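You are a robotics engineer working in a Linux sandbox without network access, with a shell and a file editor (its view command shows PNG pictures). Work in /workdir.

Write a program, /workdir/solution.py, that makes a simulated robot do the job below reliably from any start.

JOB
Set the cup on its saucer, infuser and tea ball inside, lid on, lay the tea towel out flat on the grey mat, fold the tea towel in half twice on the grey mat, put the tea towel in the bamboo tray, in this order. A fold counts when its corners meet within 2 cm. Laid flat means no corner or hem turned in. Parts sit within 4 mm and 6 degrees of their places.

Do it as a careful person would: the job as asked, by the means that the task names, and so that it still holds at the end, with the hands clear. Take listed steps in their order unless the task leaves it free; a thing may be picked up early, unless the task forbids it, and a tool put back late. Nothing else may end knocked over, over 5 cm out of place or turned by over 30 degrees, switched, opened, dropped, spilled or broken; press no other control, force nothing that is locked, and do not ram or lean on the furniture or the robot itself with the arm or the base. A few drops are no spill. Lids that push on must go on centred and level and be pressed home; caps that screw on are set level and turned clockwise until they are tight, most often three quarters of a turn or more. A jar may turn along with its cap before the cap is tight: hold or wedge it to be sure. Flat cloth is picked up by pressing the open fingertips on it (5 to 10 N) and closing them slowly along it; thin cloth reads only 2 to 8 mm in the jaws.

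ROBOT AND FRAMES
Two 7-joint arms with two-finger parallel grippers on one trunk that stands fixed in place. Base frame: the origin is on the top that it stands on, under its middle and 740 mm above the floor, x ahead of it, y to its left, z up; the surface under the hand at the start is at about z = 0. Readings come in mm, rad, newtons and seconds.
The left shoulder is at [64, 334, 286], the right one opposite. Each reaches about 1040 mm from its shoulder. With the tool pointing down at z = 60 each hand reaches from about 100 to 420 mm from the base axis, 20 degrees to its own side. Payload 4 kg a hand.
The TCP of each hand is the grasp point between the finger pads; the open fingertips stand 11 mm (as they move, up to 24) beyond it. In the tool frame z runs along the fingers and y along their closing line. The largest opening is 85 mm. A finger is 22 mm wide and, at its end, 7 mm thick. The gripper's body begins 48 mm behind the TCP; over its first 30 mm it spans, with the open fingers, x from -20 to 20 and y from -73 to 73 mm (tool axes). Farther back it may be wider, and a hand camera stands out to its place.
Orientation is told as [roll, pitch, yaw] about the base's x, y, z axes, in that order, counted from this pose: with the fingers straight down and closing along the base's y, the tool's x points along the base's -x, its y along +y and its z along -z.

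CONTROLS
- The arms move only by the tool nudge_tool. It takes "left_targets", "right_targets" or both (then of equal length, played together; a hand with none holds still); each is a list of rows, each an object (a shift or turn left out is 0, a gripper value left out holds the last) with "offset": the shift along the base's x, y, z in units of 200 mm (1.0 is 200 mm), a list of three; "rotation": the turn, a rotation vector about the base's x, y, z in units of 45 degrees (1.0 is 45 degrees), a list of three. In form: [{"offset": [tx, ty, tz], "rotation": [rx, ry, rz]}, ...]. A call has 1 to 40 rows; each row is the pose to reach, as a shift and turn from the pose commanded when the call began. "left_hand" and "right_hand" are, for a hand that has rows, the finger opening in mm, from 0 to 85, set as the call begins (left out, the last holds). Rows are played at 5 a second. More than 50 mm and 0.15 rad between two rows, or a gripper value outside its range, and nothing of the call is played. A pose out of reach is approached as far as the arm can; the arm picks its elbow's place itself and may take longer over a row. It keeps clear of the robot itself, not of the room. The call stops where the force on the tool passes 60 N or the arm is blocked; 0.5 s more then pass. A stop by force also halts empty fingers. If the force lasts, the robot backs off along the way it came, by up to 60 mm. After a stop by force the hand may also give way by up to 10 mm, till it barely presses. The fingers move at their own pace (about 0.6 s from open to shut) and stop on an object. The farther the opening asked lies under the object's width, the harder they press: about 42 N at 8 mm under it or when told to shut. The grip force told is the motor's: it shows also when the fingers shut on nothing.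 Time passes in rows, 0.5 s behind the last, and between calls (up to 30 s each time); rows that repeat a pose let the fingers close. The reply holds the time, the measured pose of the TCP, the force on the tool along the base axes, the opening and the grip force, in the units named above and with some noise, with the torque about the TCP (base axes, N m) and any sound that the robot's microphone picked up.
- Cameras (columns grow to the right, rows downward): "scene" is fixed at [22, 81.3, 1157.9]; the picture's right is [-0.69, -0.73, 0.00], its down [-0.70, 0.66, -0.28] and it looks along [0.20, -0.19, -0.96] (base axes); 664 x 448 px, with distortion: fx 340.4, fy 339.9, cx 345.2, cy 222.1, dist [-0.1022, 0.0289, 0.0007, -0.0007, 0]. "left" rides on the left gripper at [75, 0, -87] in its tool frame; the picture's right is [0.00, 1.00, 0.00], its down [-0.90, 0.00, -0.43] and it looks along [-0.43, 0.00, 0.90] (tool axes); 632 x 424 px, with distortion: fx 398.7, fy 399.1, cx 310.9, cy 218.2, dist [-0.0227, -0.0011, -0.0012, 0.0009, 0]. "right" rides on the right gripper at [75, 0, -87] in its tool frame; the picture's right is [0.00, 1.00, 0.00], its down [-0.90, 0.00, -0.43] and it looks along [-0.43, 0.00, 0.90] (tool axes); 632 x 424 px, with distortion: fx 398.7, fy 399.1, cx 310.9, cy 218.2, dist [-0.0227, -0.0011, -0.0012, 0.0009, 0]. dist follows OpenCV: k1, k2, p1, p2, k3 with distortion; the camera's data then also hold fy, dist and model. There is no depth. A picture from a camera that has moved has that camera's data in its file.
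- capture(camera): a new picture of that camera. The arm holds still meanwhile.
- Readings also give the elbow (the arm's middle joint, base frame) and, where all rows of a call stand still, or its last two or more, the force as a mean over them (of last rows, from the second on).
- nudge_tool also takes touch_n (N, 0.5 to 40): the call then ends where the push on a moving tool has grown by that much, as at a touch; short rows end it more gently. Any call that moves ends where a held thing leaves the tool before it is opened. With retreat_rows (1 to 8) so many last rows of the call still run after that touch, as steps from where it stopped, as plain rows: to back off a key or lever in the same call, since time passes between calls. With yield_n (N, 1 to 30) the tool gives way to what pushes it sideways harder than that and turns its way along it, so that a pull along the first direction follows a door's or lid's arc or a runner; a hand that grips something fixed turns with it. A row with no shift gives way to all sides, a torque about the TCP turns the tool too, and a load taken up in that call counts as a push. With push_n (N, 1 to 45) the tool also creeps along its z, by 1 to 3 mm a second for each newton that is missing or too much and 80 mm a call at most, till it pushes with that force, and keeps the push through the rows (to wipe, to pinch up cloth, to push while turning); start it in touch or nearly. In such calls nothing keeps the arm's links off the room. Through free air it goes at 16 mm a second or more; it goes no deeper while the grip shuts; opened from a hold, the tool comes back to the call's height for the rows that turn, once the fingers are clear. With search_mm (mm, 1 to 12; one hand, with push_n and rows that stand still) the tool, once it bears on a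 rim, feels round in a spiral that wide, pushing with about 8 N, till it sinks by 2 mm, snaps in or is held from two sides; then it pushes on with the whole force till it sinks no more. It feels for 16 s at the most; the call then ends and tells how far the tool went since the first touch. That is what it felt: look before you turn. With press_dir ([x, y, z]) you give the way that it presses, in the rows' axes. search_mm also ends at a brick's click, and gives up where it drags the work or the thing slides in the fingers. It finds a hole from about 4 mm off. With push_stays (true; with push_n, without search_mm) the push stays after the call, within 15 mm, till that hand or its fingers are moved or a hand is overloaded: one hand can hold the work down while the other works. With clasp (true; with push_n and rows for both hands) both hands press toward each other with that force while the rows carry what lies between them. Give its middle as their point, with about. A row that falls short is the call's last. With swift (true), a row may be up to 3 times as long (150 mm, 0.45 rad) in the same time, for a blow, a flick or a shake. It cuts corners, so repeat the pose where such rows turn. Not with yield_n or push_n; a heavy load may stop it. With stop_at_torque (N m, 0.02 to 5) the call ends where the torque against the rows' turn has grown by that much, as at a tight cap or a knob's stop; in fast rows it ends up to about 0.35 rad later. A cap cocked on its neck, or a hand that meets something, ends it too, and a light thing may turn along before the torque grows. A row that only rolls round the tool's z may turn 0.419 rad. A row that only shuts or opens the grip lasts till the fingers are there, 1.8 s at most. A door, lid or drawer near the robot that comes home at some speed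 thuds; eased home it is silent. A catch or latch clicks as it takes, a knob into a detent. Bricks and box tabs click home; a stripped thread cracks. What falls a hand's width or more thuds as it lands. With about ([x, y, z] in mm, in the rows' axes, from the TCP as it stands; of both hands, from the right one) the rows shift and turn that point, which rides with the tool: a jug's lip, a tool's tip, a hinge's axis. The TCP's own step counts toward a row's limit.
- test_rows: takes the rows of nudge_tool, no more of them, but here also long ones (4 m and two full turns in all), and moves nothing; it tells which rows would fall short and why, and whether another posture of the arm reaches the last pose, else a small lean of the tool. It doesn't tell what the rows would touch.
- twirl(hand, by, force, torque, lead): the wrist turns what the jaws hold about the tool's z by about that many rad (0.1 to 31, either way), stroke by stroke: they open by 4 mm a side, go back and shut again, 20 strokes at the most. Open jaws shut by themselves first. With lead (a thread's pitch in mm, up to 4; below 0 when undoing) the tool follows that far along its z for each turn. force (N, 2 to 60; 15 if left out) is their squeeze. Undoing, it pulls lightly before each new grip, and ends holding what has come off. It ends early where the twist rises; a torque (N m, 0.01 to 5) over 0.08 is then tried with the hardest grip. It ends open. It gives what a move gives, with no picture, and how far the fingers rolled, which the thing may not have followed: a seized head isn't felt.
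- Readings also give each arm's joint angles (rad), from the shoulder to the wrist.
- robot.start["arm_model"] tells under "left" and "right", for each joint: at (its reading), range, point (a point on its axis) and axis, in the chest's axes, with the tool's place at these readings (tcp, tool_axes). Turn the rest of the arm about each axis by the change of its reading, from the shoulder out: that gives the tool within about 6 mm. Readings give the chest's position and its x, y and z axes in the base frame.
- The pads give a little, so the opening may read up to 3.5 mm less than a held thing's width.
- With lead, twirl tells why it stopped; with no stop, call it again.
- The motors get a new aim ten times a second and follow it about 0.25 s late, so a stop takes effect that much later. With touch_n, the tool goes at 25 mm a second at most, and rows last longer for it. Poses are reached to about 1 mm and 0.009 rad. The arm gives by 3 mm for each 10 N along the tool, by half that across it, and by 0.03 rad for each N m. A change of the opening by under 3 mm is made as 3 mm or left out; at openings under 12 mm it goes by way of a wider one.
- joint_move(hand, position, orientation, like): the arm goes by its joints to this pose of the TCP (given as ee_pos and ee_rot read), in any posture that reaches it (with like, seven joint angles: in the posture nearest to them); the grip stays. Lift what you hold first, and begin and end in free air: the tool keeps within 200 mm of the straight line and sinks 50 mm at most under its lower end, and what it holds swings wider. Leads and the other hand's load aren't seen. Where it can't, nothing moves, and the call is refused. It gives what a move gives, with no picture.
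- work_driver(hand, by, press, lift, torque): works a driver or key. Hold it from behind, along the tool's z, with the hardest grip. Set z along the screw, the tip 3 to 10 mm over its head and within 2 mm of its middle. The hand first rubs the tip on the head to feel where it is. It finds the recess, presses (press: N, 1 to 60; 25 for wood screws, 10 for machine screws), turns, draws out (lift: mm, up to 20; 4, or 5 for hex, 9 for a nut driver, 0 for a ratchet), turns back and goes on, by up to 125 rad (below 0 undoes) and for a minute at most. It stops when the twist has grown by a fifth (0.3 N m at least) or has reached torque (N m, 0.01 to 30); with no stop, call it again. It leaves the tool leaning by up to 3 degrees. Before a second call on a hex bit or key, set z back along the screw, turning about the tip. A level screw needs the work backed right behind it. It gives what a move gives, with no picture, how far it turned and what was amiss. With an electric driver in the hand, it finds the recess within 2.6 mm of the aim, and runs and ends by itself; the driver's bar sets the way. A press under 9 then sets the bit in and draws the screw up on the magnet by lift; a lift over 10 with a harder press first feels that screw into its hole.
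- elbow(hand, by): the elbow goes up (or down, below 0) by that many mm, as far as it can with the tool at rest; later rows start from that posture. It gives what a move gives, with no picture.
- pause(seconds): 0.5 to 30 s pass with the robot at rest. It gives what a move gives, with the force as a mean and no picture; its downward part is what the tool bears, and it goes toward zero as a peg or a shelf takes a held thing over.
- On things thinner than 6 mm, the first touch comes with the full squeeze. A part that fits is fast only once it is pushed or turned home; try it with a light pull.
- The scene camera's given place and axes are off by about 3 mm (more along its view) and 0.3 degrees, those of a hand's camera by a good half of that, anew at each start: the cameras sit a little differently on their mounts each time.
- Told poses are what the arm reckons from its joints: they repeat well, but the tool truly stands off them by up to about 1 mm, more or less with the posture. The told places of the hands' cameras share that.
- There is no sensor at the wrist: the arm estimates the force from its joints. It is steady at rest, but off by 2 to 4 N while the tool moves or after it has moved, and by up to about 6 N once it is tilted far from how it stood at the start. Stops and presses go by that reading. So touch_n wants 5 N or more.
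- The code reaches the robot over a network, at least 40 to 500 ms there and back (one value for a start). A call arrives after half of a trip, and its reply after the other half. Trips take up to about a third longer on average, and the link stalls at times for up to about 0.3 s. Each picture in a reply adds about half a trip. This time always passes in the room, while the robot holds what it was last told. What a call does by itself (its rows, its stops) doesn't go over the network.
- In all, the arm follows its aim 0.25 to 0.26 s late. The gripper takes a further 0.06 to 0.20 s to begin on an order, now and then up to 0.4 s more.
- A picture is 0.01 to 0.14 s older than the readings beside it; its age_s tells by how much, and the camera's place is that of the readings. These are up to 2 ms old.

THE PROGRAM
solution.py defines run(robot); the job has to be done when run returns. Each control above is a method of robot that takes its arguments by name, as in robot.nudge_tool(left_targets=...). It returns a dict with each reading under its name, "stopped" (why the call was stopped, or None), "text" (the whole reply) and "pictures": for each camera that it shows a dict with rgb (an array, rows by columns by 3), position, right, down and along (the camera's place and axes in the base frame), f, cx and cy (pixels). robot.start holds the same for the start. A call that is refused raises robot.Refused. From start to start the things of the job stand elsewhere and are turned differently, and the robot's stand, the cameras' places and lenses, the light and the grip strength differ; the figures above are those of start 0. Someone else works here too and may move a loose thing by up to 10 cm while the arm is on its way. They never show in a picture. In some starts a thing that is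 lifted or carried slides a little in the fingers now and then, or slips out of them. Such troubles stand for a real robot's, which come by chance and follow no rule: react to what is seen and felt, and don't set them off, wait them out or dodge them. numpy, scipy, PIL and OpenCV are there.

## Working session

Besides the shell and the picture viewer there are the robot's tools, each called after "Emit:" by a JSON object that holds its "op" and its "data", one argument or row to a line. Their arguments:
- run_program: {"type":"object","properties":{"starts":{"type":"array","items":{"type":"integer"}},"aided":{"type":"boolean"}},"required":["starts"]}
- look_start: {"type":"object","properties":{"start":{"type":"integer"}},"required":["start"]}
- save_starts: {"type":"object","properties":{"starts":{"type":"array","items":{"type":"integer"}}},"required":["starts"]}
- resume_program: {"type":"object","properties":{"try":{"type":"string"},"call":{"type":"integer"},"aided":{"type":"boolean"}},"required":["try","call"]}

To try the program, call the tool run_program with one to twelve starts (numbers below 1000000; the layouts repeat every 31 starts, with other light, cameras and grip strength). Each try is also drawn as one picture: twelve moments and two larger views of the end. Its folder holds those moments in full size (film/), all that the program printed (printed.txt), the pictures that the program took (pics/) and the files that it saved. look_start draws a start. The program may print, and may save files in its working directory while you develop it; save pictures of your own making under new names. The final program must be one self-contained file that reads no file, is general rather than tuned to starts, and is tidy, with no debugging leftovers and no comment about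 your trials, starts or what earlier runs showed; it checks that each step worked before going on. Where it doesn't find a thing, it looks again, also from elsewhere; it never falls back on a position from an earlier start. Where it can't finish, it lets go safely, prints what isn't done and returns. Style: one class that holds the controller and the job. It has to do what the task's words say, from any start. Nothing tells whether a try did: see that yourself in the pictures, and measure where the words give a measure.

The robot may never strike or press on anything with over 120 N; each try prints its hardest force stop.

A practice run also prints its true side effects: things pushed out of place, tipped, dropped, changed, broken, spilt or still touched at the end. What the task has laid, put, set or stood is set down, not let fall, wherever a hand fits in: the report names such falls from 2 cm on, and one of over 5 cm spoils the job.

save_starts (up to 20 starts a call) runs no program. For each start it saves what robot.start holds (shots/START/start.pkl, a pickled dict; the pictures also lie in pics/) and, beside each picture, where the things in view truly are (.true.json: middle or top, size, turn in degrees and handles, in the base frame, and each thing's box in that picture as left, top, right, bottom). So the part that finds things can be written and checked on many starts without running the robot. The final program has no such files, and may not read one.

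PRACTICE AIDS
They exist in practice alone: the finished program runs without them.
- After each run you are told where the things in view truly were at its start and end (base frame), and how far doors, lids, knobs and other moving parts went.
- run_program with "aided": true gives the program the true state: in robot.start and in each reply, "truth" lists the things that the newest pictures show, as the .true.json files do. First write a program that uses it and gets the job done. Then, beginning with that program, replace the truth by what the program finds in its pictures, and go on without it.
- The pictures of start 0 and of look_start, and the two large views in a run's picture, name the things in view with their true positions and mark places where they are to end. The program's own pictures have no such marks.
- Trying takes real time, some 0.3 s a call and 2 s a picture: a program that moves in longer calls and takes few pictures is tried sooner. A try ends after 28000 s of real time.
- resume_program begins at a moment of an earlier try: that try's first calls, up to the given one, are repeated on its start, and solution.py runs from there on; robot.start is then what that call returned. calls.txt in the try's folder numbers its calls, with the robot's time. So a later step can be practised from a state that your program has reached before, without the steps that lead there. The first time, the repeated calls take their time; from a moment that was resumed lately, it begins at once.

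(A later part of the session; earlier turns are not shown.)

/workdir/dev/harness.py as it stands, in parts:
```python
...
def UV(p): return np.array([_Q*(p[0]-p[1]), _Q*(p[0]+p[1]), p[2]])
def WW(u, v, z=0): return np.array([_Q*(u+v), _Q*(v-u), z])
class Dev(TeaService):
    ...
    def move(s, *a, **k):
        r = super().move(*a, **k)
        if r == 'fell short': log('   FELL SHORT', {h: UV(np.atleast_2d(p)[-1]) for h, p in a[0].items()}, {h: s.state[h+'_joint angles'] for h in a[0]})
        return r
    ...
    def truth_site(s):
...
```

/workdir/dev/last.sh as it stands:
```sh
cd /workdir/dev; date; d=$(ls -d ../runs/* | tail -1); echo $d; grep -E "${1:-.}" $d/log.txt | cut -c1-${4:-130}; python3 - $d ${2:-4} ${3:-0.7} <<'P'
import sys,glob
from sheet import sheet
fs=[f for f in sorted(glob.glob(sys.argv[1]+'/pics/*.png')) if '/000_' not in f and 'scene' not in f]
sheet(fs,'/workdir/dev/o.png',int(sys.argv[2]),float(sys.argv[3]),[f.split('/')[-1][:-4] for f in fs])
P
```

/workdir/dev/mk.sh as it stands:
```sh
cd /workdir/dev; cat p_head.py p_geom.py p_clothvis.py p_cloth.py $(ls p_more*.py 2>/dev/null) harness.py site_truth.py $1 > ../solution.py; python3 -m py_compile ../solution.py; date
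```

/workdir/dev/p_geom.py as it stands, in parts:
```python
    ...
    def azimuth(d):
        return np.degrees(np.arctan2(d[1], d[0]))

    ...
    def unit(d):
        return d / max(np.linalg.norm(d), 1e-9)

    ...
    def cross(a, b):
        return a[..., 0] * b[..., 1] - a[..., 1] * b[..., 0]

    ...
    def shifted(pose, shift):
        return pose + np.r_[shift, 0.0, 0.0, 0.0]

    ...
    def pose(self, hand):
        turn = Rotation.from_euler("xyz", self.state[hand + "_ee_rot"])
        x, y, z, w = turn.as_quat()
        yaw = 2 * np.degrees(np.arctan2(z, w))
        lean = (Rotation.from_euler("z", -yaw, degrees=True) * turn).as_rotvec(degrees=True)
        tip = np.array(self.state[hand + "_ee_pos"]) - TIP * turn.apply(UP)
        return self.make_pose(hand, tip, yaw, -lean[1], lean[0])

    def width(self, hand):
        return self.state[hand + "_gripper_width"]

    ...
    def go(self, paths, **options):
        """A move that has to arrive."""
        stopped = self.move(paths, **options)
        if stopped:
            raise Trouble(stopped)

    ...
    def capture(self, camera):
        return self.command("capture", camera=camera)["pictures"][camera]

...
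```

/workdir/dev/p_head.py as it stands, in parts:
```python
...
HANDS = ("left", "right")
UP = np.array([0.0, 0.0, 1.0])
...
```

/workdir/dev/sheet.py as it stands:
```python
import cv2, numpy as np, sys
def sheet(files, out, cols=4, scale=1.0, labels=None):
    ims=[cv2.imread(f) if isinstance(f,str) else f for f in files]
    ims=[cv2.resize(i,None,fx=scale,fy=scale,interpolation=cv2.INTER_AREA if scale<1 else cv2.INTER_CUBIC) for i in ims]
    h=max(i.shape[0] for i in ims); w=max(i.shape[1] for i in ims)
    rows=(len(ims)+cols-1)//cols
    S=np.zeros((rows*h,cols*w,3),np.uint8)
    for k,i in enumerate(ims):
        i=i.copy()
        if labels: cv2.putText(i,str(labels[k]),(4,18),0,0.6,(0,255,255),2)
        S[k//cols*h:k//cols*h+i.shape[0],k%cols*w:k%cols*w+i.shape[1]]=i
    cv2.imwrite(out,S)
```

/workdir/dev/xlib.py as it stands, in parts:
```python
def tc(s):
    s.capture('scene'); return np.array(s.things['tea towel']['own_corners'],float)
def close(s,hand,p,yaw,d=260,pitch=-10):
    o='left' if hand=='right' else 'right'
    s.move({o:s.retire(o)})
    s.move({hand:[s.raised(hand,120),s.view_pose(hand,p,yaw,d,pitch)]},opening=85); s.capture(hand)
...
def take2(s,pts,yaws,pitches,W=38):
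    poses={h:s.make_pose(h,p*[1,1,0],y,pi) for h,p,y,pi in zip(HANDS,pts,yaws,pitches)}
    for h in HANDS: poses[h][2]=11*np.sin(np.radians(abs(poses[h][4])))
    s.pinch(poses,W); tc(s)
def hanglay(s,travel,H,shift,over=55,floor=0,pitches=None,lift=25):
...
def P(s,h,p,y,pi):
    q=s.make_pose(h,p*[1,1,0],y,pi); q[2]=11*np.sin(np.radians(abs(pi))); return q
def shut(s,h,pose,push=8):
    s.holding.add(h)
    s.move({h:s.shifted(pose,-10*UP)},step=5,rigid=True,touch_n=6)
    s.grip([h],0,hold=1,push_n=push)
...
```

Emit:
{"op": "resume_program", "data": {
  "try": "017_start1",
  "call": 72,
  "aided": true
}}

```text
start 1: the program ran to its end; ended at 228 s after 20 calls; force stops 0; side effects: none; picture: runs/019_start1/film.png
truly, at the start (base frame, mm): wooden saucer middle [117.0, -133.0, 8.0], turned -60.0 degrees; tall tea cup middle [160.0, 39.0, 39.0], turned 42.0 degrees; tea infuser middle [99.0, 108.0, 29.0], turned 42.0 degrees; tea ball middle [170.0, 171.0, 16.0], turned 42.0 degrees; tea cup lid middle [231.0, 103.0, 19.0], turned 42.0 degrees; tea towel middle [531.0, -667.0, 18.0], its own corners [[549.0, -780.0, 1.0], [497.0, -696.0, 3.0], [507.0, -511.0, 1.0], [498.0, -713.0, 6.0]], 20% lying open; grey mat top [300.0, -223.0, 0.0], turned 135.0 degrees; towel basket top [629.0, -344.0, 4.0], turned 134.0 degrees; bamboo tray middle [629.0, -344.0, 14.0], turned 134.0 degrees
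truly, at the end (base frame, mm): wooden saucer middle [117.0, -133.0, 8.0], turned -60.0 degrees; tall tea cup middle [160.0, 39.0, 39.0], turned 42.0 degrees; tea infuser middle [99.0, 108.0, 29.0], turned 42.0 degrees; tea ball middle [170.0, 171.0, 16.0], turned 42.0 degrees; tea cup lid middle [231.0, 103.0, 19.0], turned 42.0 degrees; tea towel middle [404.0, -194.0, 6.0], its own corners [[289.0, -189.0, 10.0], [323.0, -259.0, 16.0], [323.0, -230.0, 1.0], [300.0, -198.0, 1.0]], 30% lying open; grey mat top [300.0, -223.0, 0.0], turned 135.0 degrees; towel basket top [629.0, -344.0, 4.0], turned 134.0 degrees; black tray middle [164.0, 103.0, 7.0], turned 132.0 degrees; bamboo tray middle [629.0, -344.0, 14.0], turned 134.0 degrees
```

```bash
bash /workdir/dev/last.sh . 3 0.8 220
```

```text
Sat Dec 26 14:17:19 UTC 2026
../runs/019_start1
site [388.9 117.4   0. ] -45 11.2
#1 cap scene [[337, -76, 16], [342, -70, 6], [349, 283, 1], [344, 280, 4]] 0.5 16.0
#2 t=192.2  L[360.5 103.8  61.7] tw196 [-12.   0.] w36.0 F[ 0 -1  1] R[475.4 101.6  10.1] tw123 [12. -0.] w35.5 F[0 1 0] E[494. -42. 613.]
#3 t=193.9  R[475.4 101.8   1.4] tw123 [12. -0.] w35.5 F[2 0 2] E[499. -37. 607.] stopped in row 4 (right hand): the force
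#4 t=195.9  R[475.9 101.7   2.4] tw123 [12. -0.] w3.2 F[0 0 9] E[499. -38. 608.]
#5 cap scene [[351, -74, 17], [353, -69, 8], [361, 279, 1], [356, 277, 5]] 0.49 19.0
#6 t=197.7  L[361.1 104.1  10.3] tw196 [-12.   0.] w30.7 F[0 0 0]
#7 t=199.4  L[361.9 103.2   3.7] tw196 [-12.   0.] w30.7 F[ 0 -1  1] stopped in row 4 (left hand): the force 
#8 t=205.4  L[364.6 103.2   4.2] tw196 [-12.   0.] w5.1 F[ 0 -1  9]
#9 cap left [[339, -61, 19], [342, -58, 8], [350, 269, 1], [343, 262, 5]] 0.46 20.0
#10 t=209.6  L[359.6  17.9 175.1] tw204 [-12.   0.] w2.4 F[-1 -2 -1] R[473.7  15.9 180.6] tw133 [12. -0.] w3.2 F[ 1  0 -1] E[ 362. -160.  697.]
#11 cap scene [[344, -2, 11], [410, 21, 1], [385, 49, 1], [353, 42, 12]] 0.09 195.0
#12 t=214.6  L[368.4 232.4  10.9] tw184 [-12.  35.] w2.4 F[-1  0  1] R[478.4 231.8  11.4] tw114 [12. 35.] w3.2 F[ 0 -1  0] E[460. 159. 429.]
#13 cap scene [[338, 71, 10], [411, 46, 16], [391, 66, 1], [352, 72, 1]] 0.28 32.0
#14 t=216.6  L[368.2 232.3  10.6] tw183 [-12.  35.] w17.9 F[-1  0  1] R[478.5 231.9  11.4] tw114 [12. 35.] w18.4 F[ 0 -1  0] E[460. 159. 429.]
#15 t=217.8  L[357.9 261.2  50.2] tw180 [-12.  35.] w18.4 F[0 0 0] R[489.2 259.5  52. ] tw114 [11. 34.] w18.4 F[-2 -2  0] E[455. 164. 423.]
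#16 t=220.5  L[149.3 327.7 300.4] tw180 [-1.  0.] w18.4 F[-1 -2 -1]
#17 t=223.0  R[426.  170.8 171.9] tw113 [-10.  -0.] w85.1 F[ 1  1 -1] E[329. -81. 688.]
#18 cap right [[338, 71, 10], [412, 45, 16], [391, 66, 1], [352, 72, 1]] 0.3 30.0
#19 t=227.7  R[335.3 196.6  89. ] tw210 [22.  0.] w85.1 F[-1  0 -1] E[390.  83. 584.]
#20 cap right [[338, 71, 10], [412, 45, 16], [391, 66, 1], [352, 72, 1]] 0.3 30.0
real 190
```

View /workdir/dev/o.png

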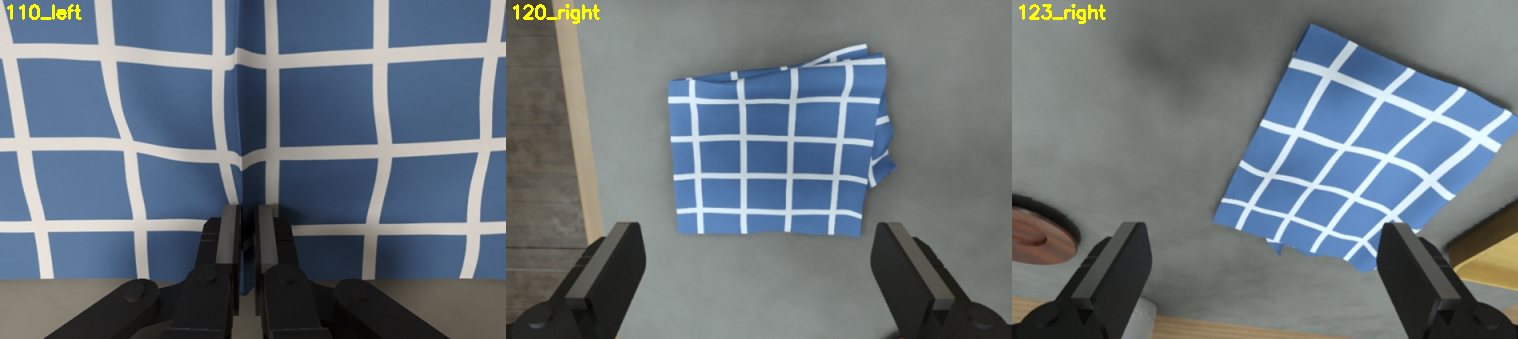

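```bash
cd /workdir/dev; cat >> xlib.py <<'E'
def variant(vs):
    f='/workdir/dev/counter'; k=int(open(f).read()); open(f,'w').write(str(k+1)); print('variant',k,vs[k]); return vs[k]
def cs(s): return [UV(c).round().astype(int).tolist() for c in tc(s)]
E
echo 0 > counter
cat > x3.py <<'E'
def experiment(s):
    s.truth_site(); U,V=s.across,s.along
    W,push,inset=variant([(40,8,15),(44,16,15),(56,8,15),(66,8,15),(56,16,15),(44,8,4)])
    L=s.pose('left'); L[:3]=WW(343+inset,103.5,2.3)
    s.go({'left':s.shifted(L,7*UP)},opening=W)
    shut(s,'left',L,push); print(s.width('left'),cs(s))
    s.go({h:s.pose(h)*[1,1,0,1,1,1]+[0,0,200,0,0,0] for h in HANDS},hold=2); print(s.width('left'),s.width('right'),cs(s))
E
cat xlib.py x3.py > xx.py; bash mk.sh xx.py
```

```text
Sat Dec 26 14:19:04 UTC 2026
```

Emit:
{"op": "resume_program", "data": {
  "try": "019_start1",
  "call": 77,
  "aided": true
}}

```text
start 1: the program ran to its end; ended at 210 s after 6 calls; force stops 0; side effects: blue towel is still touched; picture: runs/020_start1/film.png
truly, at the start (base frame, mm): wooden saucer middle [117.0, -133.0, 8.0], turned -60.0 degrees; tall tea cup middle [160.0, 39.0, 39.0], turned 42.0 degrees; tea infuser middle [99.0, 108.0, 29.0], turned 42.0 degrees; tea ball middle [170.0, 171.0, 16.0], turned 42.0 degrees; tea cup lid middle [231.0, 103.0, 19.0], turned 42.0 degrees; tea towel middle [531.0, -667.0, 18.0], its own corners [[549.0, -780.0, 1.0], [497.0, -696.0, 3.0], [507.0, -511.0, 1.0], [498.0, -713.0, 6.0]], 20% lying open; grey mat top [300.0, -223.0, 0.0], turned 135.0 degrees; towel basket top [629.0, -344.0, 4.0], turned 134.0 degrees; bamboo tray middle [629.0, -344.0, 14.0], turned 134.0 degrees
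truly, at the end (base frame, mm): wooden saucer middle [117.0, -133.0, 8.0], turned -60.0 degrees; tall tea cup middle [160.0, 39.0, 39.0], turned 42.0 degrees; tea infuser middle [99.0, 108.0, 29.0], turned 42.0 degrees; tea ball middle [170.0, 171.0, 16.0], turned 42.0 degrees; tea cup lid middle [231.0, 103.0, 19.0], turned 42.0 degrees; tea towel middle [371.0, -225.0, 113.0], its own corners [[302.0, -182.0, 33.0], [356.0, -208.0, 6.0], [365.0, -199.0, 5.0], [339.0, -161.0, 31.0]], 8% lying open; grey mat top [300.0, -223.0, 0.0], turned 135.0 degrees; towel basket top [629.0, -344.0, 4.0], turned 134.0 degrees; bamboo tray middle [629.0, -344.0, 14.0], turned 134.0 degrees; black tray middle [164.0, 103.0, 7.0], turned 132.0 degrees
variant 0 (40, 8, 15)
4.0 [[337, -57, 18], [349, -64, 8], [349, 268, 1], [342, 262, 5]]
2.4 3.2 [[342, 83, 33], [399, 103, 6], [398, 115, 5], [354, 123, 30]]
```

Emit:
{"op": "resume_program", "data": {
  "try": "019_start1",
  "call": 77,
  "aided": true
}}

```text
start 1: the program ran to its end; ended at 206 s after 6 calls; force stops 0; side effects: blue towel is still touched; picture: runs/021_start1/film.png
truly, at the start (base frame, mm): wooden saucer middle [117.0, -133.0, 8.0], turned -60.0 degrees; tall tea cup middle [160.0, 39.0, 39.0], turned 42.0 degrees; tea infuser middle [99.0, 108.0, 29.0], turned 42.0 degrees; tea ball middle [170.0, 171.0, 16.0], turned 42.0 degrees; tea cup lid middle [231.0, 103.0, 19.0], turned 42.0 degrees; tea towel middle [531.0, -667.0, 18.0], its own corners [[549.0, -780.0, 1.0], [497.0, -696.0, 3.0], [507.0, -511.0, 1.0], [498.0, -713.0, 6.0]], 20% lying open; grey mat top [300.0, -223.0, 0.0], turned 135.0 degrees; towel basket top [629.0, -344.0, 4.0], turned 134.0 degrees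; bamboo tray middle [629.0, -344.0, 14.0], turned 134.0 degrees
truly, at the end (base frame, mm): wooden saucer middle [117.0, -133.0, 8.0], turned -60.0 degrees; tall tea cup middle [160.0, 39.0, 39.0], turned 42.0 degrees; tea ball middle [170.0, 171.0, 16.0], turned 42.0 degrees; tea cup lid middle [231.0, 103.0, 19.0], turned 42.0 degrees; tea towel middle [363.0, -218.0, 117.0], its own corners [[301.0, -187.0, 30.0], [321.0, -185.0, 25.0], [332.0, -175.0, 23.0], [335.0, -152.0, 40.0]], 6% lying open; grey mat top [300.0, -223.0, 0.0], turned 135.0 degrees; towel basket top [629.0, -344.0, 4.0], turned 134.0 degrees; bamboo tray middle [629.0, -344.0, 14.0], turned 134.0 degrees; black tray middle [164.0, 103.0, 7.0], turned 132.0 degrees
variant 1 (44, 16, 15)
5.1 [[334, -54, 20], [337, -53, 8], [343, 261, 1], [336, 251, 5]]
3.2 3.2 [[345, 75, 31], [359, 91, 25], [359, 105, 23], [346, 129, 40]]
```

Emit:
{"op": "resume_program", "data": {
  "try": "019_start1",
  "call": 77,
  "aided": true
}}

```text
start 1: the program ran to its end; ended at 207 s after 6 calls; force stops 0; side effects: blue towel is still touched; picture: runs/022_start1/film.png
truly, at the start (base frame, mm): wooden saucer middle [117.0, -133.0, 8.0], turned -60.0 degrees; tall tea cup middle [160.0, 39.0, 39.0], turned 42.0 degrees; tea infuser middle [99.0, 108.0, 29.0], turned 42.0 degrees; tea ball middle [170.0, 171.0, 16.0], turned 42.0 degrees; tea cup lid middle [231.0, 103.0, 19.0], turned 42.0 degrees; tea towel middle [531.0, -667.0, 18.0], its own corners [[549.0, -780.0, 1.0], [497.0, -696.0, 3.0], [507.0, -511.0, 1.0], [498.0, -713.0, 6.0]], 20% lying open; grey mat top [300.0, -223.0, 0.0], turned 135.0 degrees; towel basket top [629.0, -344.0, 4.0], turned 134.0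 degrees; bamboo tray middle [629.0, -344.0, 14.0], turned 134.0 degrees
truly, at the end (base frame, mm): wooden saucer middle [117.0, -133.0, 8.0], turned -60.0 degrees; tall tea cup middle [160.0, 39.0, 39.0], turned 42.0 degrees; tea ball middle [170.0, 171.0, 16.0], turned 42.0 degrees; tea cup lid middle [231.0, 103.0, 19.0], turned 42.0 degrees; tea towel middle [369.0, -225.0, 114.0], its own corners [[300.0, -191.0, 31.0], [349.0, -220.0, 6.0], [359.0, -195.0, 7.0], [331.0, -149.0, 45.0]], 9% lying open; grey mat top [300.0, -223.0, 0.0], turned 135.0 degrees; towel basket top [629.0, -344.0, 4.0], turned 134.0 degrees; bamboo tray middle [629.0, -344.0, 14.0], turned 134.0 degrees; black tray middle [164.0, 103.0, 7.0], turned 132.0 degrees
variant 2 (56, 8, 15)
11.2 [[333, -52, 20], [336, -50, 8], [341, 259, 1], [333, 250, 5]]
10.9 3.2 [[347, 77, 31], [403, 92, 6], [392, 116, 7], [339, 130, 45]]
```

Emit:
{"op": "resume_program", "data": {
  "try": "019_start1",
  "call": 77,
  "aided": true
}}

```text
start 1: the program ran to its end; ended at 210 s after 6 calls; force stops 0; side effects: blue towel is still touched; picture: runs/023_start1/film.png
truly, at the start (base frame, mm): wooden saucer middle [117.0, -133.0, 8.0], turned -60.0 degrees; tall tea cup middle [160.0, 39.0, 39.0], turned 42.0 degrees; tea infuser middle [99.0, 108.0, 29.0], turned 42.0 degrees; tea ball middle [170.0, 171.0, 16.0], turned 42.0 degrees; tea cup lid middle [231.0, 103.0, 19.0], turned 42.0 degrees; tea towel middle [531.0, -667.0, 18.0], its own corners [[549.0, -780.0, 1.0], [497.0, -696.0, 3.0], [507.0, -511.0, 1.0], [498.0, -713.0, 6.0]], 20% lying open; grey mat top [300.0, -223.0, 0.0], turned 135.0 degrees; towel basket top [629.0, -344.0, 4.0], turned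 134.0 degrees; bamboo tray middle [629.0, -344.0, 14.0], turned 134.0 degrees
truly, at the end (base frame, mm): wooden saucer middle [117.0, -133.0, 8.0], turned -60.0 degrees; tall tea cup middle [160.0, 39.0, 39.0], turned 42.0 degrees; tea ball middle [170.0, 171.0, 16.0], turned 42.0 degrees; tea cup lid middle [231.0, 103.0, 19.0], turned 42.0 degrees; tea towel middle [361.0, -215.0, 121.0], its own corners [[290.0, -171.0, 47.0], [318.0, -178.0, 29.0], [328.0, -167.0, 28.0], [328.0, -147.0, 47.0]], 7% lying open; grey mat top [300.0, -223.0, 0.0], turned 135.0 degrees; towel basket top [629.0, -344.0, 4.0], turned 134.0 degrees; bamboo tray middle [629.0, -344.0, 14.0], turned 134.0 degrees; black tray middle [164.0, 103.0, 7.0], turned 132.0 degrees
variant 3 (66, 8, 15)
7.2 [[324, -40, 18], [335, -49, 8], [342, 260, 1], [333, 250, 5]]
4.5 3.2 [[325, 81, 48], [351, 95, 29], [350, 108, 28], [337, 126, 47]]
```

Emit:
{"op": "resume_program", "data": {
  "try": "019_start1",
  "call": 77,
  "aided": true
}}

```text
start 1: the program ran to its end; ended at 206 s after 5 calls; force stops 0; side effects: blue towel is still touched; picture: runs/024_start1/film.png
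truly, at the start (base frame, mm): wooden saucer middle [117.0, -133.0, 8.0], turned -60.0 degrees; tall tea cup middle [160.0, 39.0, 39.0], turned 42.0 degrees; tea infuser middle [99.0, 108.0, 29.0], turned 42.0 degrees; tea ball middle [170.0, 171.0, 16.0], turned 42.0 degrees; tea cup lid middle [231.0, 103.0, 19.0], turned 42.0 degrees; tea towel middle [531.0, -667.0, 18.0], its own corners [[549.0, -780.0, 1.0], [497.0, -696.0, 3.0], [507.0, -511.0, 1.0], [498.0, -713.0, 6.0]], 20% lying open; grey mat top [300.0, -223.0, 0.0], turned 135.0 degrees; towel basket top [629.0, -344.0, 4.0], turned 134.0 degrees; bamboo tray middle [629.0, -344.0, 14.0], turned 134.0 degrees
truly, at the end (base frame, mm): wooden saucer middle [117.0, -133.0, 8.0], turned -60.0 degrees; tall tea cup middle [160.0, 39.0, 39.0], turned 42.0 degrees; tea ball middle [170.0, 171.0, 16.0], turned 42.0 degrees; tea cup lid middle [231.0, 103.0, 19.0], turned 42.0 degrees; tea towel middle [371.0, -225.0, 113.0], its own corners [[309.0, -191.0, 25.0], [353.0, -212.0, 7.0], [357.0, -197.0, 7.0], [343.0, -148.0, 41.0]], 9% lying open; grey mat top [300.0, -223.0, 0.0], turned 135.0 degrees; towel basket top [629.0, -344.0, 4.0], turned 134.0 degrees; bamboo tray middle [629.0, -344.0, 14.0], turned 134.0 degrees; black tray middle [164.0, 103.0, 7.0], turned 132.0 degrees
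variant 4 (56, 16, 15)
11.5 [[334, -53, 20], [338, -51, 8], [340, 257, 1], [332, 245, 5]]
EXC ment
    s.go({h:s.pose(h)*[1,1,0,1,1,1]+[0,0,200,0,0,0] for h in HANDS},hold=2); print(s.width('left'),s.width('right'),cs(s))
    ~~~~^^^^^^^^^^^^^^^^^^^^^^^^^^^^^^^^^^^^^^^^^^^^^^^^^^^^^^^^^^^^^^^^^^^
  File "solution.py", line 202, in go
    raise Trouble(stopped)
<run_path>.Trouble: fell short
```

Emit:
{"op": "resume_program", "data": {
  "try": "019_start1",
  "call": 77,
  "aided": true
}}

```text
start 1: the program ran to its end; ended at 206 s after 6 calls; force stops 0; side effects: blue towel is still touched; picture: runs/025_start1/film.png
truly, at the start (base frame, mm): wooden saucer middle [117.0, -133.0, 8.0], turned -60.0 degrees; tall tea cup middle [160.0, 39.0, 39.0], turned 42.0 degrees; tea infuser middle [99.0, 108.0, 29.0], turned 42.0 degrees; tea ball middle [170.0, 171.0, 16.0], turned 42.0 degrees; tea cup lid middle [231.0, 103.0, 19.0], turned 42.0 degrees; tea towel middle [531.0, -667.0, 18.0], its own corners [[549.0, -780.0, 1.0], [497.0, -696.0, 3.0], [507.0, -511.0, 1.0], [498.0, -713.0, 6.0]], 20% lying open; grey mat top [300.0, -223.0, 0.0], turned 135.0 degrees; towel basket top [629.0, -344.0, 4.0], turned 134.0 degrees; bamboo tray middle [629.0, -344.0, 14.0], turned 134.0 degrees
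truly, at the end (base frame, mm): wooden saucer middle [117.0, -133.0, 8.0], turned -60.0 degrees; tall tea cup middle [160.0, 39.0, 39.0], turned 42.0 degrees; tea ball middle [170.0, 171.0, 16.0], turned 42.0 degrees; tea cup lid middle [231.0, 103.0, 19.0], turned 42.0 degrees; tea towel middle [361.0, -217.0, 118.0], its own corners [[300.0, -180.0, 33.0], [319.0, -180.0, 27.0], [327.0, -170.0, 28.0], [329.0, -155.0, 38.0]], 6% lying open; grey mat top [300.0, -223.0, 0.0], turned 135.0 degrees; towel basket top [629.0, -344.0, 4.0], turned 134.0 degrees; bamboo tray middle [629.0, -344.0, 14.0], turned 134.0 degrees; black tray middle [164.0, 103.0, 7.0], turned 132.0 degrees
variant 5 (44, 8, 4)
8.0 [[336, -59, 19], [338, -55, 8], [346, 265, 1], [337, 255, 5]]
4.5 3.2 [[339, 86, 33], [352, 99, 27], [351, 112, 28], [343, 124, 39]]
```

```bash
cd /workdir/dev; echo 0 > counter
cat > x3.py <<'E'
def experiment(s):
    s.truth_site(); U,V=s.across,s.along
    W,push,inset,dv=variant([(44,8,4,6),(44,8,4,-6),(39,8,4,0),(49,8,4,0),(44,8,9,0),(44,8,-1,0)])
    L=s.pose('left'); L[:3]=WW(343+inset,103.5+dv,2.3)
    s.go({'left':s.shifted(L,7*UP)},opening=W)
    shut(s,'left',L,push); print(s.width('left'),s.pose('left')[2].round(1),cs(s))
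    s.move({h:s.pose(h)*[1,1,0,1,1,1]+[0,0,200,0,0,0] for h in HANDS},hold=2); print(s.width('left'),s.width('right'),cs(s))
E
cat xlib.py x3.py > xx.py; bash mk.sh xx.py
```

```text
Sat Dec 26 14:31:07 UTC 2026
```

Emit:
{"op": "resume_program", "data": {
  "try": "019_start1",
  "call": 77,
  "aided": true
}}

```text
start 1: the program ran to its end; ended at 207 s after 6 calls; force stops 0; side effects: blue towel is still touched; picture: runs/026_start1/film.png
truly, at the start (base frame, mm): wooden saucer middle [117.0, -133.0, 8.0], turned -60.0 degrees; tall tea cup middle [160.0, 39.0, 39.0], turned 42.0 degrees; tea infuser middle [99.0, 108.0, 29.0], turned 42.0 degrees; tea ball middle [170.0, 171.0, 16.0], turned 42.0 degrees; tea cup lid middle [231.0, 103.0, 19.0], turned 42.0 degrees; tea towel middle [531.0, -667.0, 18.0], its own corners [[549.0, -780.0, 1.0], [497.0, -696.0, 3.0], [507.0, -511.0, 1.0], [498.0, -713.0, 6.0]], 20% lying open; grey mat top [300.0, -223.0, 0.0], turned 135.0 degrees; towel basket top [629.0, -344.0, 4.0], turned 134.0 degrees; bamboo tray middle [629.0, -344.0, 14.0], turned 134.0 degrees
truly, at the end (base frame, mm): wooden saucer middle [117.0, -133.0, 8.0], turned -60.0 degrees; tall tea cup middle [160.0, 39.0, 39.0], turned 42.0 degrees; tea ball middle [170.0, 171.0, 16.0], turned 42.0 degrees; tea cup lid middle [231.0, 103.0, 19.0], turned 42.0 degrees; tea towel middle [363.0, -213.0, 120.0], its own corners [[304.0, -171.0, 36.0], [326.0, -176.0, 25.0], [333.0, -167.0, 27.0], [326.0, -143.0, 51.0]], 6% lying open; grey mat top [300.0, -223.0, 0.0], turned 135.0 degrees; towel basket top [629.0, -344.0, 4.0], turned 134.0 degrees; bamboo tray middle [629.0, -344.0, 14.0], turned 134.0 degrees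; black tray middle [164.0, 103.0, 7.0], turned 132.0 degrees
variant 0 (44, 8, 4, 6)
9.1 4.8 [[332, -55, 18], [335, -52, 8], [346, 265, 1], [339, 260, 5]]
7.2 3.2 [[336, 93, 36], [355, 103, 25], [354, 115, 26], [332, 127, 50]]
```

Emit:
{"op": "resume_program", "data": {
  "try": "019_start1",
  "call": 77,
  "aided": true
}}

```text
start 1: the program ran to its end; ended at 210 s after 6 calls; force stops 0; side effects: blue towel is still touched; picture: runs/027_start1/film.png
truly, at the start (base frame, mm): wooden saucer middle [117.0, -133.0, 8.0], turned -60.0 degrees; tall tea cup middle [160.0, 39.0, 39.0], turned 42.0 degrees; tea infuser middle [99.0, 108.0, 29.0], turned 42.0 degrees; tea ball middle [170.0, 171.0, 16.0], turned 42.0 degrees; tea cup lid middle [231.0, 103.0, 19.0], turned 42.0 degrees; tea towel middle [531.0, -667.0, 18.0], its own corners [[549.0, -780.0, 1.0], [497.0, -696.0, 3.0], [507.0, -511.0, 1.0], [498.0, -713.0, 6.0]], 20% lying open; grey mat top [300.0, -223.0, 0.0], turned 135.0 degrees; towel basket top [629.0, -344.0, 4.0], turned 134.0 degrees; bamboo tray middle [629.0, -344.0, 14.0], turned 134.0 degrees
truly, at the end (base frame, mm): wooden saucer middle [117.0, -133.0, 8.0], turned -60.0 degrees; tall tea cup middle [160.0, 39.0, 39.0], turned 42.0 degrees; tea ball middle [170.0, 171.0, 16.0], turned 42.0 degrees; tea cup lid middle [231.0, 103.0, 19.0], turned 42.0 degrees; tea towel middle [369.0, -226.0, 113.0], its own corners [[299.0, -189.0, 31.0], [350.0, -208.0, 7.0], [357.0, -198.0, 7.0], [337.0, -163.0, 31.0]], 8% lying open; grey mat top [300.0, -223.0, 0.0], turned 135.0 degrees; towel basket top [629.0, -344.0, 4.0], turned 134.0 degrees; bamboo tray middle [629.0, -344.0, 14.0], turned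 134.0 degrees; black tray middle [164.0, 103.0, 7.0], turned 132.0 degrees
variant 1 (44, 8, 4, -6)
6.7 4.2 [[335, -58, 17], [337, -53, 8], [344, 264, 1], [337, 260, 5]]
2.4 3.2 [[345, 78, 31], [395, 100, 7], [392, 112, 7], [354, 125, 31]]
```

Emit:
{"op": "resume_program", "data": {
  "try": "019_start1",
  "call": 77,
  "aided": true
}}

```text
start 1: the program ran to its end; ended at 206 s after 6 calls; force stops 0; side effects: blue towel is still touched; picture: runs/028_start1/film.png
truly, at the start (base frame, mm): wooden saucer middle [117.0, -133.0, 8.0], turned -60.0 degrees; tall tea cup middle [160.0, 39.0, 39.0], turned 42.0 degrees; tea infuser middle [99.0, 108.0, 29.0], turned 42.0 degrees; tea ball middle [170.0, 171.0, 16.0], turned 42.0 degrees; tea cup lid middle [231.0, 103.0, 19.0], turned 42.0 degrees; tea towel middle [531.0, -667.0, 18.0], its own corners [[549.0, -780.0, 1.0], [497.0, -696.0, 3.0], [507.0, -511.0, 1.0], [498.0, -713.0, 6.0]], 20% lying open; grey mat top [300.0, -223.0, 0.0], turned 135.0 degrees; towel basket top [629.0, -344.0, 4.0], turned 134.0 degrees; bamboo tray middle [629.0, -344.0, 14.0], turned 134.0 degrees
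truly, at the end (base frame, mm): wooden saucer middle [117.0, -133.0, 8.0], turned -60.0 degrees; tall tea cup middle [160.0, 39.0, 39.0], turned 42.0 degrees; tea ball middle [170.0, 171.0, 16.0], turned 42.0 degrees; tea cup lid middle [231.0, 103.0, 19.0], turned 42.0 degrees; tea towel middle [362.0, -218.0, 118.0], its own corners [[303.0, -180.0, 31.0], [319.0, -180.0, 27.0], [329.0, -170.0, 28.0], [332.0, -156.0, 37.0]], 6% lying open; grey mat top [300.0, -223.0, 0.0], turned 135.0 degrees; towel basket top [629.0, -344.0, 4.0], turned 134.0 degrees; bamboo tray middle [629.0, -344.0, 14.0], turned 134.0 degrees; black tray middle [164.0, 103.0, 7.0], turned 132.0 degrees
variant 2 (39, 8, 4, 0)
6.4 4.3 [[337, -59, 19], [342, -59, 7], [346, 265, 1], [339, 260, 5]]
3.5 3.2 [[341, 88, 31], [354, 99, 27], [353, 112, 28], [346, 125, 37]]
```

Emit:
{"op": "resume_program", "data": {
  "try": "019_start1",
  "call": 77,
  "aided": true
}}

```text
start 1: the program ran to its end; ended at 205 s after 6 calls; force stops 0; side effects: blue towel is still touched; picture: runs/029_start1/film.png
truly, at the start (base frame, mm): wooden saucer middle [117.0, -133.0, 8.0], turned -60.0 degrees; tall tea cup middle [160.0, 39.0, 39.0], turned 42.0 degrees; tea infuser middle [99.0, 108.0, 29.0], turned 42.0 degrees; tea ball middle [170.0, 171.0, 16.0], turned 42.0 degrees; tea cup lid middle [231.0, 103.0, 19.0], turned 42.0 degrees; tea towel middle [531.0, -667.0, 18.0], its own corners [[549.0, -780.0, 1.0], [497.0, -696.0, 3.0], [507.0, -511.0, 1.0], [498.0, -713.0, 6.0]], 20% lying open; grey mat top [300.0, -223.0, 0.0], turned 135.0 degrees; towel basket top [629.0, -344.0, 4.0], turned 134.0 degrees; bamboo tray middle [629.0, -344.0, 14.0], turned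 134.0 degrees
truly, at the end (base frame, mm): wooden saucer middle [117.0, -133.0, 8.0], turned -60.0 degrees; tall tea cup middle [160.0, 39.0, 39.0], turned 42.0 degrees; tea ball middle [170.0, 171.0, 16.0], turned 42.0 degrees; tea cup lid middle [231.0, 103.0, 19.0], turned 42.0 degrees; tea towel middle [361.0, -217.0, 119.0], its own corners [[302.0, -179.0, 32.0], [320.0, -178.0, 27.0], [327.0, -167.0, 29.0], [329.0, -155.0, 39.0]], 6% lying open; grey mat top [300.0, -223.0, 0.0], turned 135.0 degrees; towel basket top [629.0, -344.0, 4.0], turned 134.0 degrees; bamboo tray middle [629.0, -344.0, 14.0], turned 134.0 degrees; black tray middle [164.0, 103.0, 7.0], turned 132.0 degrees
variant 3 (49, 8, 4, 0)
8.3 5.0 [[336, -59, 18], [338, -54, 8], [344, 264, 1], [337, 255, 5]]
4.5 3.2 [[339, 88, 32], [353, 101, 27], [349, 113, 28], [342, 122, 38]]
```

Emit:
{"op": "resume_program", "data": {
  "try": "019_start1",
  "call": 77,
  "aided": true
}}

```text
start 1: the program ran to its end; ended at 206 s after 6 calls; force stops 0; side effects: blue towel is still touched; picture: runs/030_start1/film.png
truly, at the start (base frame, mm): wooden saucer middle [117.0, -133.0, 8.0], turned -60.0 degrees; tall tea cup middle [160.0, 39.0, 39.0], turned 42.0 degrees; tea infuser middle [99.0, 108.0, 29.0], turned 42.0 degrees; tea ball middle [170.0, 171.0, 16.0], turned 42.0 degrees; tea cup lid middle [231.0, 103.0, 19.0], turned 42.0 degrees; tea towel middle [531.0, -667.0, 18.0], its own corners [[549.0, -780.0, 1.0], [497.0, -696.0, 3.0], [507.0, -511.0, 1.0], [498.0, -713.0, 6.0]], 20% lying open; grey mat top [300.0, -223.0, 0.0], turned 135.0 degrees; towel basket top [629.0, -344.0, 4.0], turned 134.0 degrees; bamboo tray middle [629.0, -344.0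, 14.0], turned 134.0 degrees
truly, at the end (base frame, mm): wooden saucer middle [117.0, -133.0, 8.0], turned -60.0 degrees; tall tea cup middle [160.0, 39.0, 39.0], turned 42.0 degrees; tea ball middle [170.0, 171.0, 16.0], turned 42.0 degrees; tea cup lid middle [231.0, 103.0, 19.0], turned 42.0 degrees; tea towel middle [362.0, -217.0, 119.0], its own corners [[304.0, -179.0, 31.0], [321.0, -180.0, 26.0], [329.0, -168.0, 28.0], [325.0, -151.0, 46.0]], 6% lying open; grey mat top [300.0, -223.0, 0.0], turned 135.0 degrees; towel basket top [629.0, -344.0, 4.0], turned 134.0 degrees; bamboo tray middle [629.0, -344.0, 14.0], turned 134.0 degrees; black tray middle [164.0, 103.0, 7.0], turned 132.0 degrees
variant 4 (44, 8, 9, 0)
8.3 5.3 [[332, -54, 18], [337, -54, 7], [342, 262, 1], [335, 252, 5]]
7.2 3.2 [[342, 86, 31], [354, 97, 26], [351, 111, 27], [337, 120, 45]]
```

Emit:
{"op": "resume_program", "data": {
  "try": "019_start1",
  "call": 77,
  "aided": true
}}

```text
start 1: the program ran to its end; ended at 210 s after 6 calls; force stops 0; side effects: blue towel is still touched; picture: runs/031_start1/film.png
truly, at the start (base frame, mm): wooden saucer middle [117.0, -133.0, 8.0], turned -60.0 degrees; tall tea cup middle [160.0, 39.0, 39.0], turned 42.0 degrees; tea infuser middle [99.0, 108.0, 29.0], turned 42.0 degrees; tea ball middle [170.0, 171.0, 16.0], turned 42.0 degrees; tea cup lid middle [231.0, 103.0, 19.0], turned 42.0 degrees; tea towel middle [531.0, -667.0, 18.0], its own corners [[549.0, -780.0, 1.0], [497.0, -696.0, 3.0], [507.0, -511.0, 1.0], [498.0, -713.0, 6.0]], 20% lying open; grey mat top [300.0, -223.0, 0.0], turned 135.0 degrees; towel basket top [629.0, -344.0, 4.0], turned 134.0 degrees; bamboo tray middle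 [629.0, -344.0, 14.0], turned 134.0 degrees
truly, at the end (base frame, mm): wooden saucer middle [117.0, -133.0, 8.0], turned -60.0 degrees; tall tea cup middle [160.0, 39.0, 39.0], turned 42.0 degrees; tea ball middle [170.0, 171.0, 16.0], turned 42.0 degrees; tea cup lid middle [231.0, 103.0, 19.0], turned 42.0 degrees; tea towel middle [371.0, -225.0, 113.0], its own corners [[306.0, -182.0, 31.0], [356.0, -210.0, 5.0], [362.0, -198.0, 5.0], [340.0, -160.0, 31.0]], 8% lying open; grey mat top [300.0, -223.0, 0.0], turned 135.0 degrees; towel basket top [629.0, -344.0, 4.0], turned 134.0 degrees; bamboo tray middle [629.0, -344.0, 14.0], turned 134.0 degrees; black tray middle [164.0, 103.0, 7.0], turned 132.0 degrees
variant 5 (44, 8, -1, 0)
5.6 3.5 [[339, -59, 20], [345, -62, 8], [345, 266, 1], [338, 260, 5]]
2.4 3.2 [[345, 88, 31], [400, 102, 5], [396, 115, 5], [354, 127, 31]]
```

```bash
cd /workdir/dev; echo 0 > counter
cat > x3.py <<'E'
def experiment(s):
    s.truth_site(); U,V=s.across,s.along
    dz,over,W=variant([(3,12,38),(2,12,38),(4.5,12,38)])
    c=tc(s)*[1,1,0]
    r,l=(c[0]+c[1])/2,(c[2]+c[3])/2; a=s.unit(l-r); n=-np.cross(UP,a); m=(l+r)/2; y=s.azimuth(n)+180
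    R=P(s,'right',m+133*n,y,18); L=P(s,'left',m-24*n,y,0)
    s.go({'right':[s.shifted(R,150*UP),s.shifted(R,50*UP+30*n)],'left':[s.shifted(L,150*UP),s.shifted(L,7*UP)]},opening=W)
    s.move({'left':s.shifted(L,-10*UP)},step=5,rigid=True,touch_n=5); z=s.pose('left')[2]; print('z',z)
    L[2]=z+dz; L2=s.shifted(L,(24+2.5+over-11)*n)
    s.move({'left':[L,L2]},step=8,hold=1); s.capture('left'); print(s.pose('left')[2].round(1),cs(s))
    shut(s,'left',L2); s.capture('left'); print(s.width('left'),s.pose('left')[2].round(1),cs(s))
    s.go({'right':s.shifted(R,7*UP)}); shut(s,'right',R); s.capture('left'); print(s.width('right'),cs(s))
    s.move({h:s.pose(h)*[1,1,0,1,1,1]+[0,0,200,0,0,0] for h in HANDS},hold=2); print(s.width('left'),s.width('right'),cs(s)); s.capture('left')
E
cat xlib.py x3.py > xx.py; bash mk.sh xx.py
```

```text
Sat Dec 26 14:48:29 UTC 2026
```

Emit:
{"op": "resume_program", "data": {
  "try": "017_start1",
  "call": 72,
  "aided": true
}}

```text
start 1: the program ran to its end; ended at 214 s after 18 calls; force stops 0; side effects: blue towel is still touched; picture: runs/032_start1/film.png
truly, at the start (base frame, mm): wooden saucer middle [117.0, -133.0, 8.0], turned -60.0 degrees; tall tea cup middle [160.0, 39.0, 39.0], turned 42.0 degrees; tea infuser middle [99.0, 108.0, 29.0], turned 42.0 degrees; tea ball middle [170.0, 171.0, 16.0], turned 42.0 degrees; tea cup lid middle [231.0, 103.0, 19.0], turned 42.0 degrees; tea towel middle [531.0, -667.0, 18.0], its own corners [[549.0, -780.0, 1.0], [497.0, -696.0, 3.0], [507.0, -511.0, 1.0], [498.0, -713.0, 6.0]], 20% lying open; grey mat top [300.0, -223.0, 0.0], turned 135.0 degrees; towel basket top [629.0, -344.0, 4.0], turned 134.0 degrees; bamboo tray middle [629.0, -344.0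, 14.0], turned 134.0 degrees
truly, at the end (base frame, mm): wooden saucer middle [117.0, -133.0, 8.0], turned -60.0 degrees; tall tea cup middle [160.0, 39.0, 39.0], turned 42.0 degrees; tea ball middle [170.0, 171.0, 16.0], turned 42.0 degrees; tea cup lid middle [231.0, 103.0, 19.0], turned 42.0 degrees; tea towel middle [363.0, -216.0, 125.0], its own corners [[289.0, -179.0, 48.0], [311.0, -179.0, 42.0], [317.0, -165.0, 38.0], [318.0, -134.0, 84.0]], 8% lying open; grey mat top [300.0, -223.0, 0.0], turned 135.0 degrees; towel basket top [629.0, -344.0, 4.0], turned 134.0 degrees; bamboo tray middle [629.0, -344.0, 14.0], turned 134.0 degrees; black tray middle [164.0, 103.0, 7.0], turned 132.0 degrees
variant 0 (3, 12, 38)
z -1.1997000012009948
1.9 [[337, -71, 17], [341, -66, 7], [349, 281, 1], [343, 276, 5]]
3.5 1.8 [[330, -51, 19], [336, -52, 7], [336, 261, 1], [332, 257, 5]]
4.0 [[344, -52, 20], [348, -52, 7], [348, 263, 1], [344, 260, 5]]
3.2 3.5 [[331, 76, 48], [346, 93, 42], [341, 107, 38], [321, 132, 84]]
```

```bash
bash /workdir/dev/last.sh 'L\[' 2 0.8 120
```

```text
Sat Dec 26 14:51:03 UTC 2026
../runs/032_start1
#2 t=191.6  L[318.6 104.7   6.1] tw197 [0. 0.] w38.1 F[0 0 0] R[505.3 101.2  52.7] tw127 [18. -0.] w37.6 F[0 1 1] E[507.
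#3 t=193.2  L[319.4 104.8  -1.2] tw197 [0. 0.] w38.1 F[1 0 1] stopped in row 4 (left hand): the force 
#4 t=195.3  L[345.5 104.5   1.9] tw197 [-0. -0.] w38.1 F[ 0  0 -1]
#7 t=197.6  L[346.8 104.6   0.7] tw197 [-0. -0.] w38.1 F[ 0 -1  0] stopped in row 3 (left hand): the force 
#8 t=203.7  L[349.2 104.2   1.8] tw197 [-1. -0.] w3.5 F[ 1 -1  8]
#16 t=213.3  L[349.1 104.9 199.8] tw197 [-1. -0.] w3.2 F[0 1 0] R[475.  101.9 195.1] tw123 [18. -0.] w3.5 F[ 0  0 -1] E[
```

View /workdir/dev/o.png

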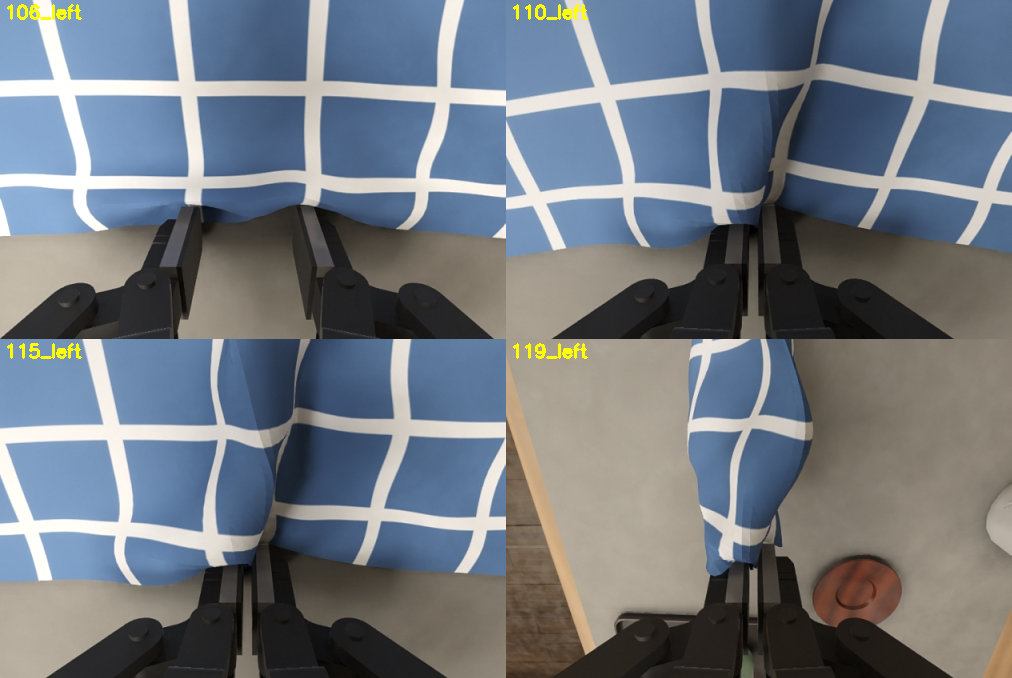

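```bash
cd /workdir/dev; echo 0 > counter
cat > x3.py <<'E'
def experiment(s):
    s.truth_site(); U,V=s.across,s.along
    d,W=variant([(4,38),(8,38),(8,48),(12,38)])
    c=tc(s)*[1,1,0]
    r,l=(c[0]+c[1])/2,(c[2]+c[3])/2; a=s.unit(l-r); n=-np.cross(UP,a)
    take2(s,(l-13*a-d*n,r+13*a-d*n),[s.azimuth(a)+180]*2,(0,18),W); print(s.width('left'),s.width('right'),cs(s))
    hanglay(s,n,131,80*n)
    close(s,'right',WW(420,110),135,380); print(cs(s))
E
cat xlib.py x3.py > xx.py; bash mk.sh xx.py
```

```text
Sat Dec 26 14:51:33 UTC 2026
```

Emit:
{"op": "resume_program", "data": {
  "try": "011_start1",
  "call": 55,
  "aided": true
}}

```text
start 1: the program ran to its end; ended at 189 s after 18 calls; force stops 0; side effects: none; picture: runs/033_start1/film.png
truly, at the start (base frame, mm): wooden saucer middle [117.0, -133.0, 8.0], turned -60.0 degrees; tall tea cup middle [160.0, 39.0, 39.0], turned 42.0 degrees; tea infuser middle [99.0, 108.0, 29.0], turned 42.0 degrees; tea ball middle [170.0, 171.0, 16.0], turned 42.0 degrees; tea cup lid middle [231.0, 103.0, 19.0], turned 42.0 degrees; tea towel middle [531.0, -667.0, 18.0], its own corners [[549.0, -780.0, 1.0], [497.0, -696.0, 3.0], [507.0, -511.0, 1.0], [498.0, -713.0, 6.0]], 20% lying open; grey mat top [300.0, -223.0, 0.0], turned 135.0 degrees; towel basket top [629.0, -344.0, 4.0], turned 134.0 degrees; bamboo tray middle [629.0, -344.0, 14.0], turned 134.0 degrees
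truly, at the end (base frame, mm): wooden saucer middle [117.0, -133.0, 8.0], turned -60.0 degrees; tall tea cup middle [160.0, 39.0, 39.0], turned 42.0 degrees; tea infuser middle [99.0, 108.0, 29.0], turned 42.0 degrees; tea ball middle [170.0, 171.0, 16.0], turned 42.0 degrees; tea cup lid middle [231.0, 103.0, 19.0], turned 42.0 degrees; tea towel middle [361.0, -211.0, 3.0], its own corners [[184.0, -288.0, 14.0], [190.0, -286.0, 7.0], [446.0, -43.0, 1.0], [440.0, -41.0, 5.0]], 51% lying open; grey mat top [300.0, -223.0, 0.0], turned 135.0 degrees; towel basket top [629.0, -344.0, 4.0], turned 134.0 degrees; black tray middle [164.0, 103.0, 7.0], turned 132.0 degrees; bamboo tray middle [629.0, -344.0, 14.0], turned 134.0 degrees
variant 0 (4, 38)
2.9 2.9 [[257, -73, 13], [520, -74, 5], [523, 281, 4], [262, 281, 1]]
[[334, -74, 14], [337, -68, 7], [346, 285, 1], [340, 282, 5]]
```

Emit:
{"op": "resume_program", "data": {
  "try": "011_start1",
  "call": 55,
  "aided": true
}}

```text
start 1: the program ran to its end; ended at 180 s after 18 calls; force stops 0; side effects: none; picture: runs/034_start1/film.png
truly, at the start (base frame, mm): wooden saucer middle [117.0, -133.0, 8.0], turned -60.0 degrees; tall tea cup middle [160.0, 39.0, 39.0], turned 42.0 degrees; tea infuser middle [99.0, 108.0, 29.0], turned 42.0 degrees; tea ball middle [170.0, 171.0, 16.0], turned 42.0 degrees; tea cup lid middle [231.0, 103.0, 19.0], turned 42.0 degrees; tea towel middle [531.0, -667.0, 18.0], its own corners [[549.0, -780.0, 1.0], [497.0, -696.0, 3.0], [507.0, -511.0, 1.0], [498.0, -713.0, 6.0]], 20% lying open; grey mat top [300.0, -223.0, 0.0], turned 135.0 degrees; towel basket top [629.0, -344.0, 4.0], turned 134.0 degrees; bamboo tray middle [629.0, -344.0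, 14.0], turned 134.0 degrees
truly, at the end (base frame, mm): wooden saucer middle [117.0, -133.0, 8.0], turned -60.0 degrees; tall tea cup middle [160.0, 39.0, 39.0], turned 42.0 degrees; tea infuser middle [99.0, 108.0, 29.0], turned 42.0 degrees; tea ball middle [170.0, 171.0, 16.0], turned 42.0 degrees; tea cup lid middle [231.0, 103.0, 19.0], turned 42.0 degrees; tea towel middle [356.0, -212.0, 3.0], its own corners [[184.0, -284.0, 16.0], [183.0, -292.0, 9.0], [422.0, -35.0, 3.0], [447.0, -47.0, 5.0]], 51% lying open; grey mat top [300.0, -223.0, 0.0], turned 135.0 degrees; towel basket top [629.0, -344.0, 4.0], turned 134.0 degrees; black tray middle [164.0, 103.0, 7.0], turned 132.0 degrees; bamboo tray middle [629.0, -344.0, 14.0], turned 134.0 degrees
variant 1 (8, 38)
2.4 1.9 [[253, -69, 12], [514, -80, 5], [533, 273, 4], [269, 282, 1]]
[[331, -71, 16], [336, -77, 9], [323, 274, 3], [349, 283, 5]]
```

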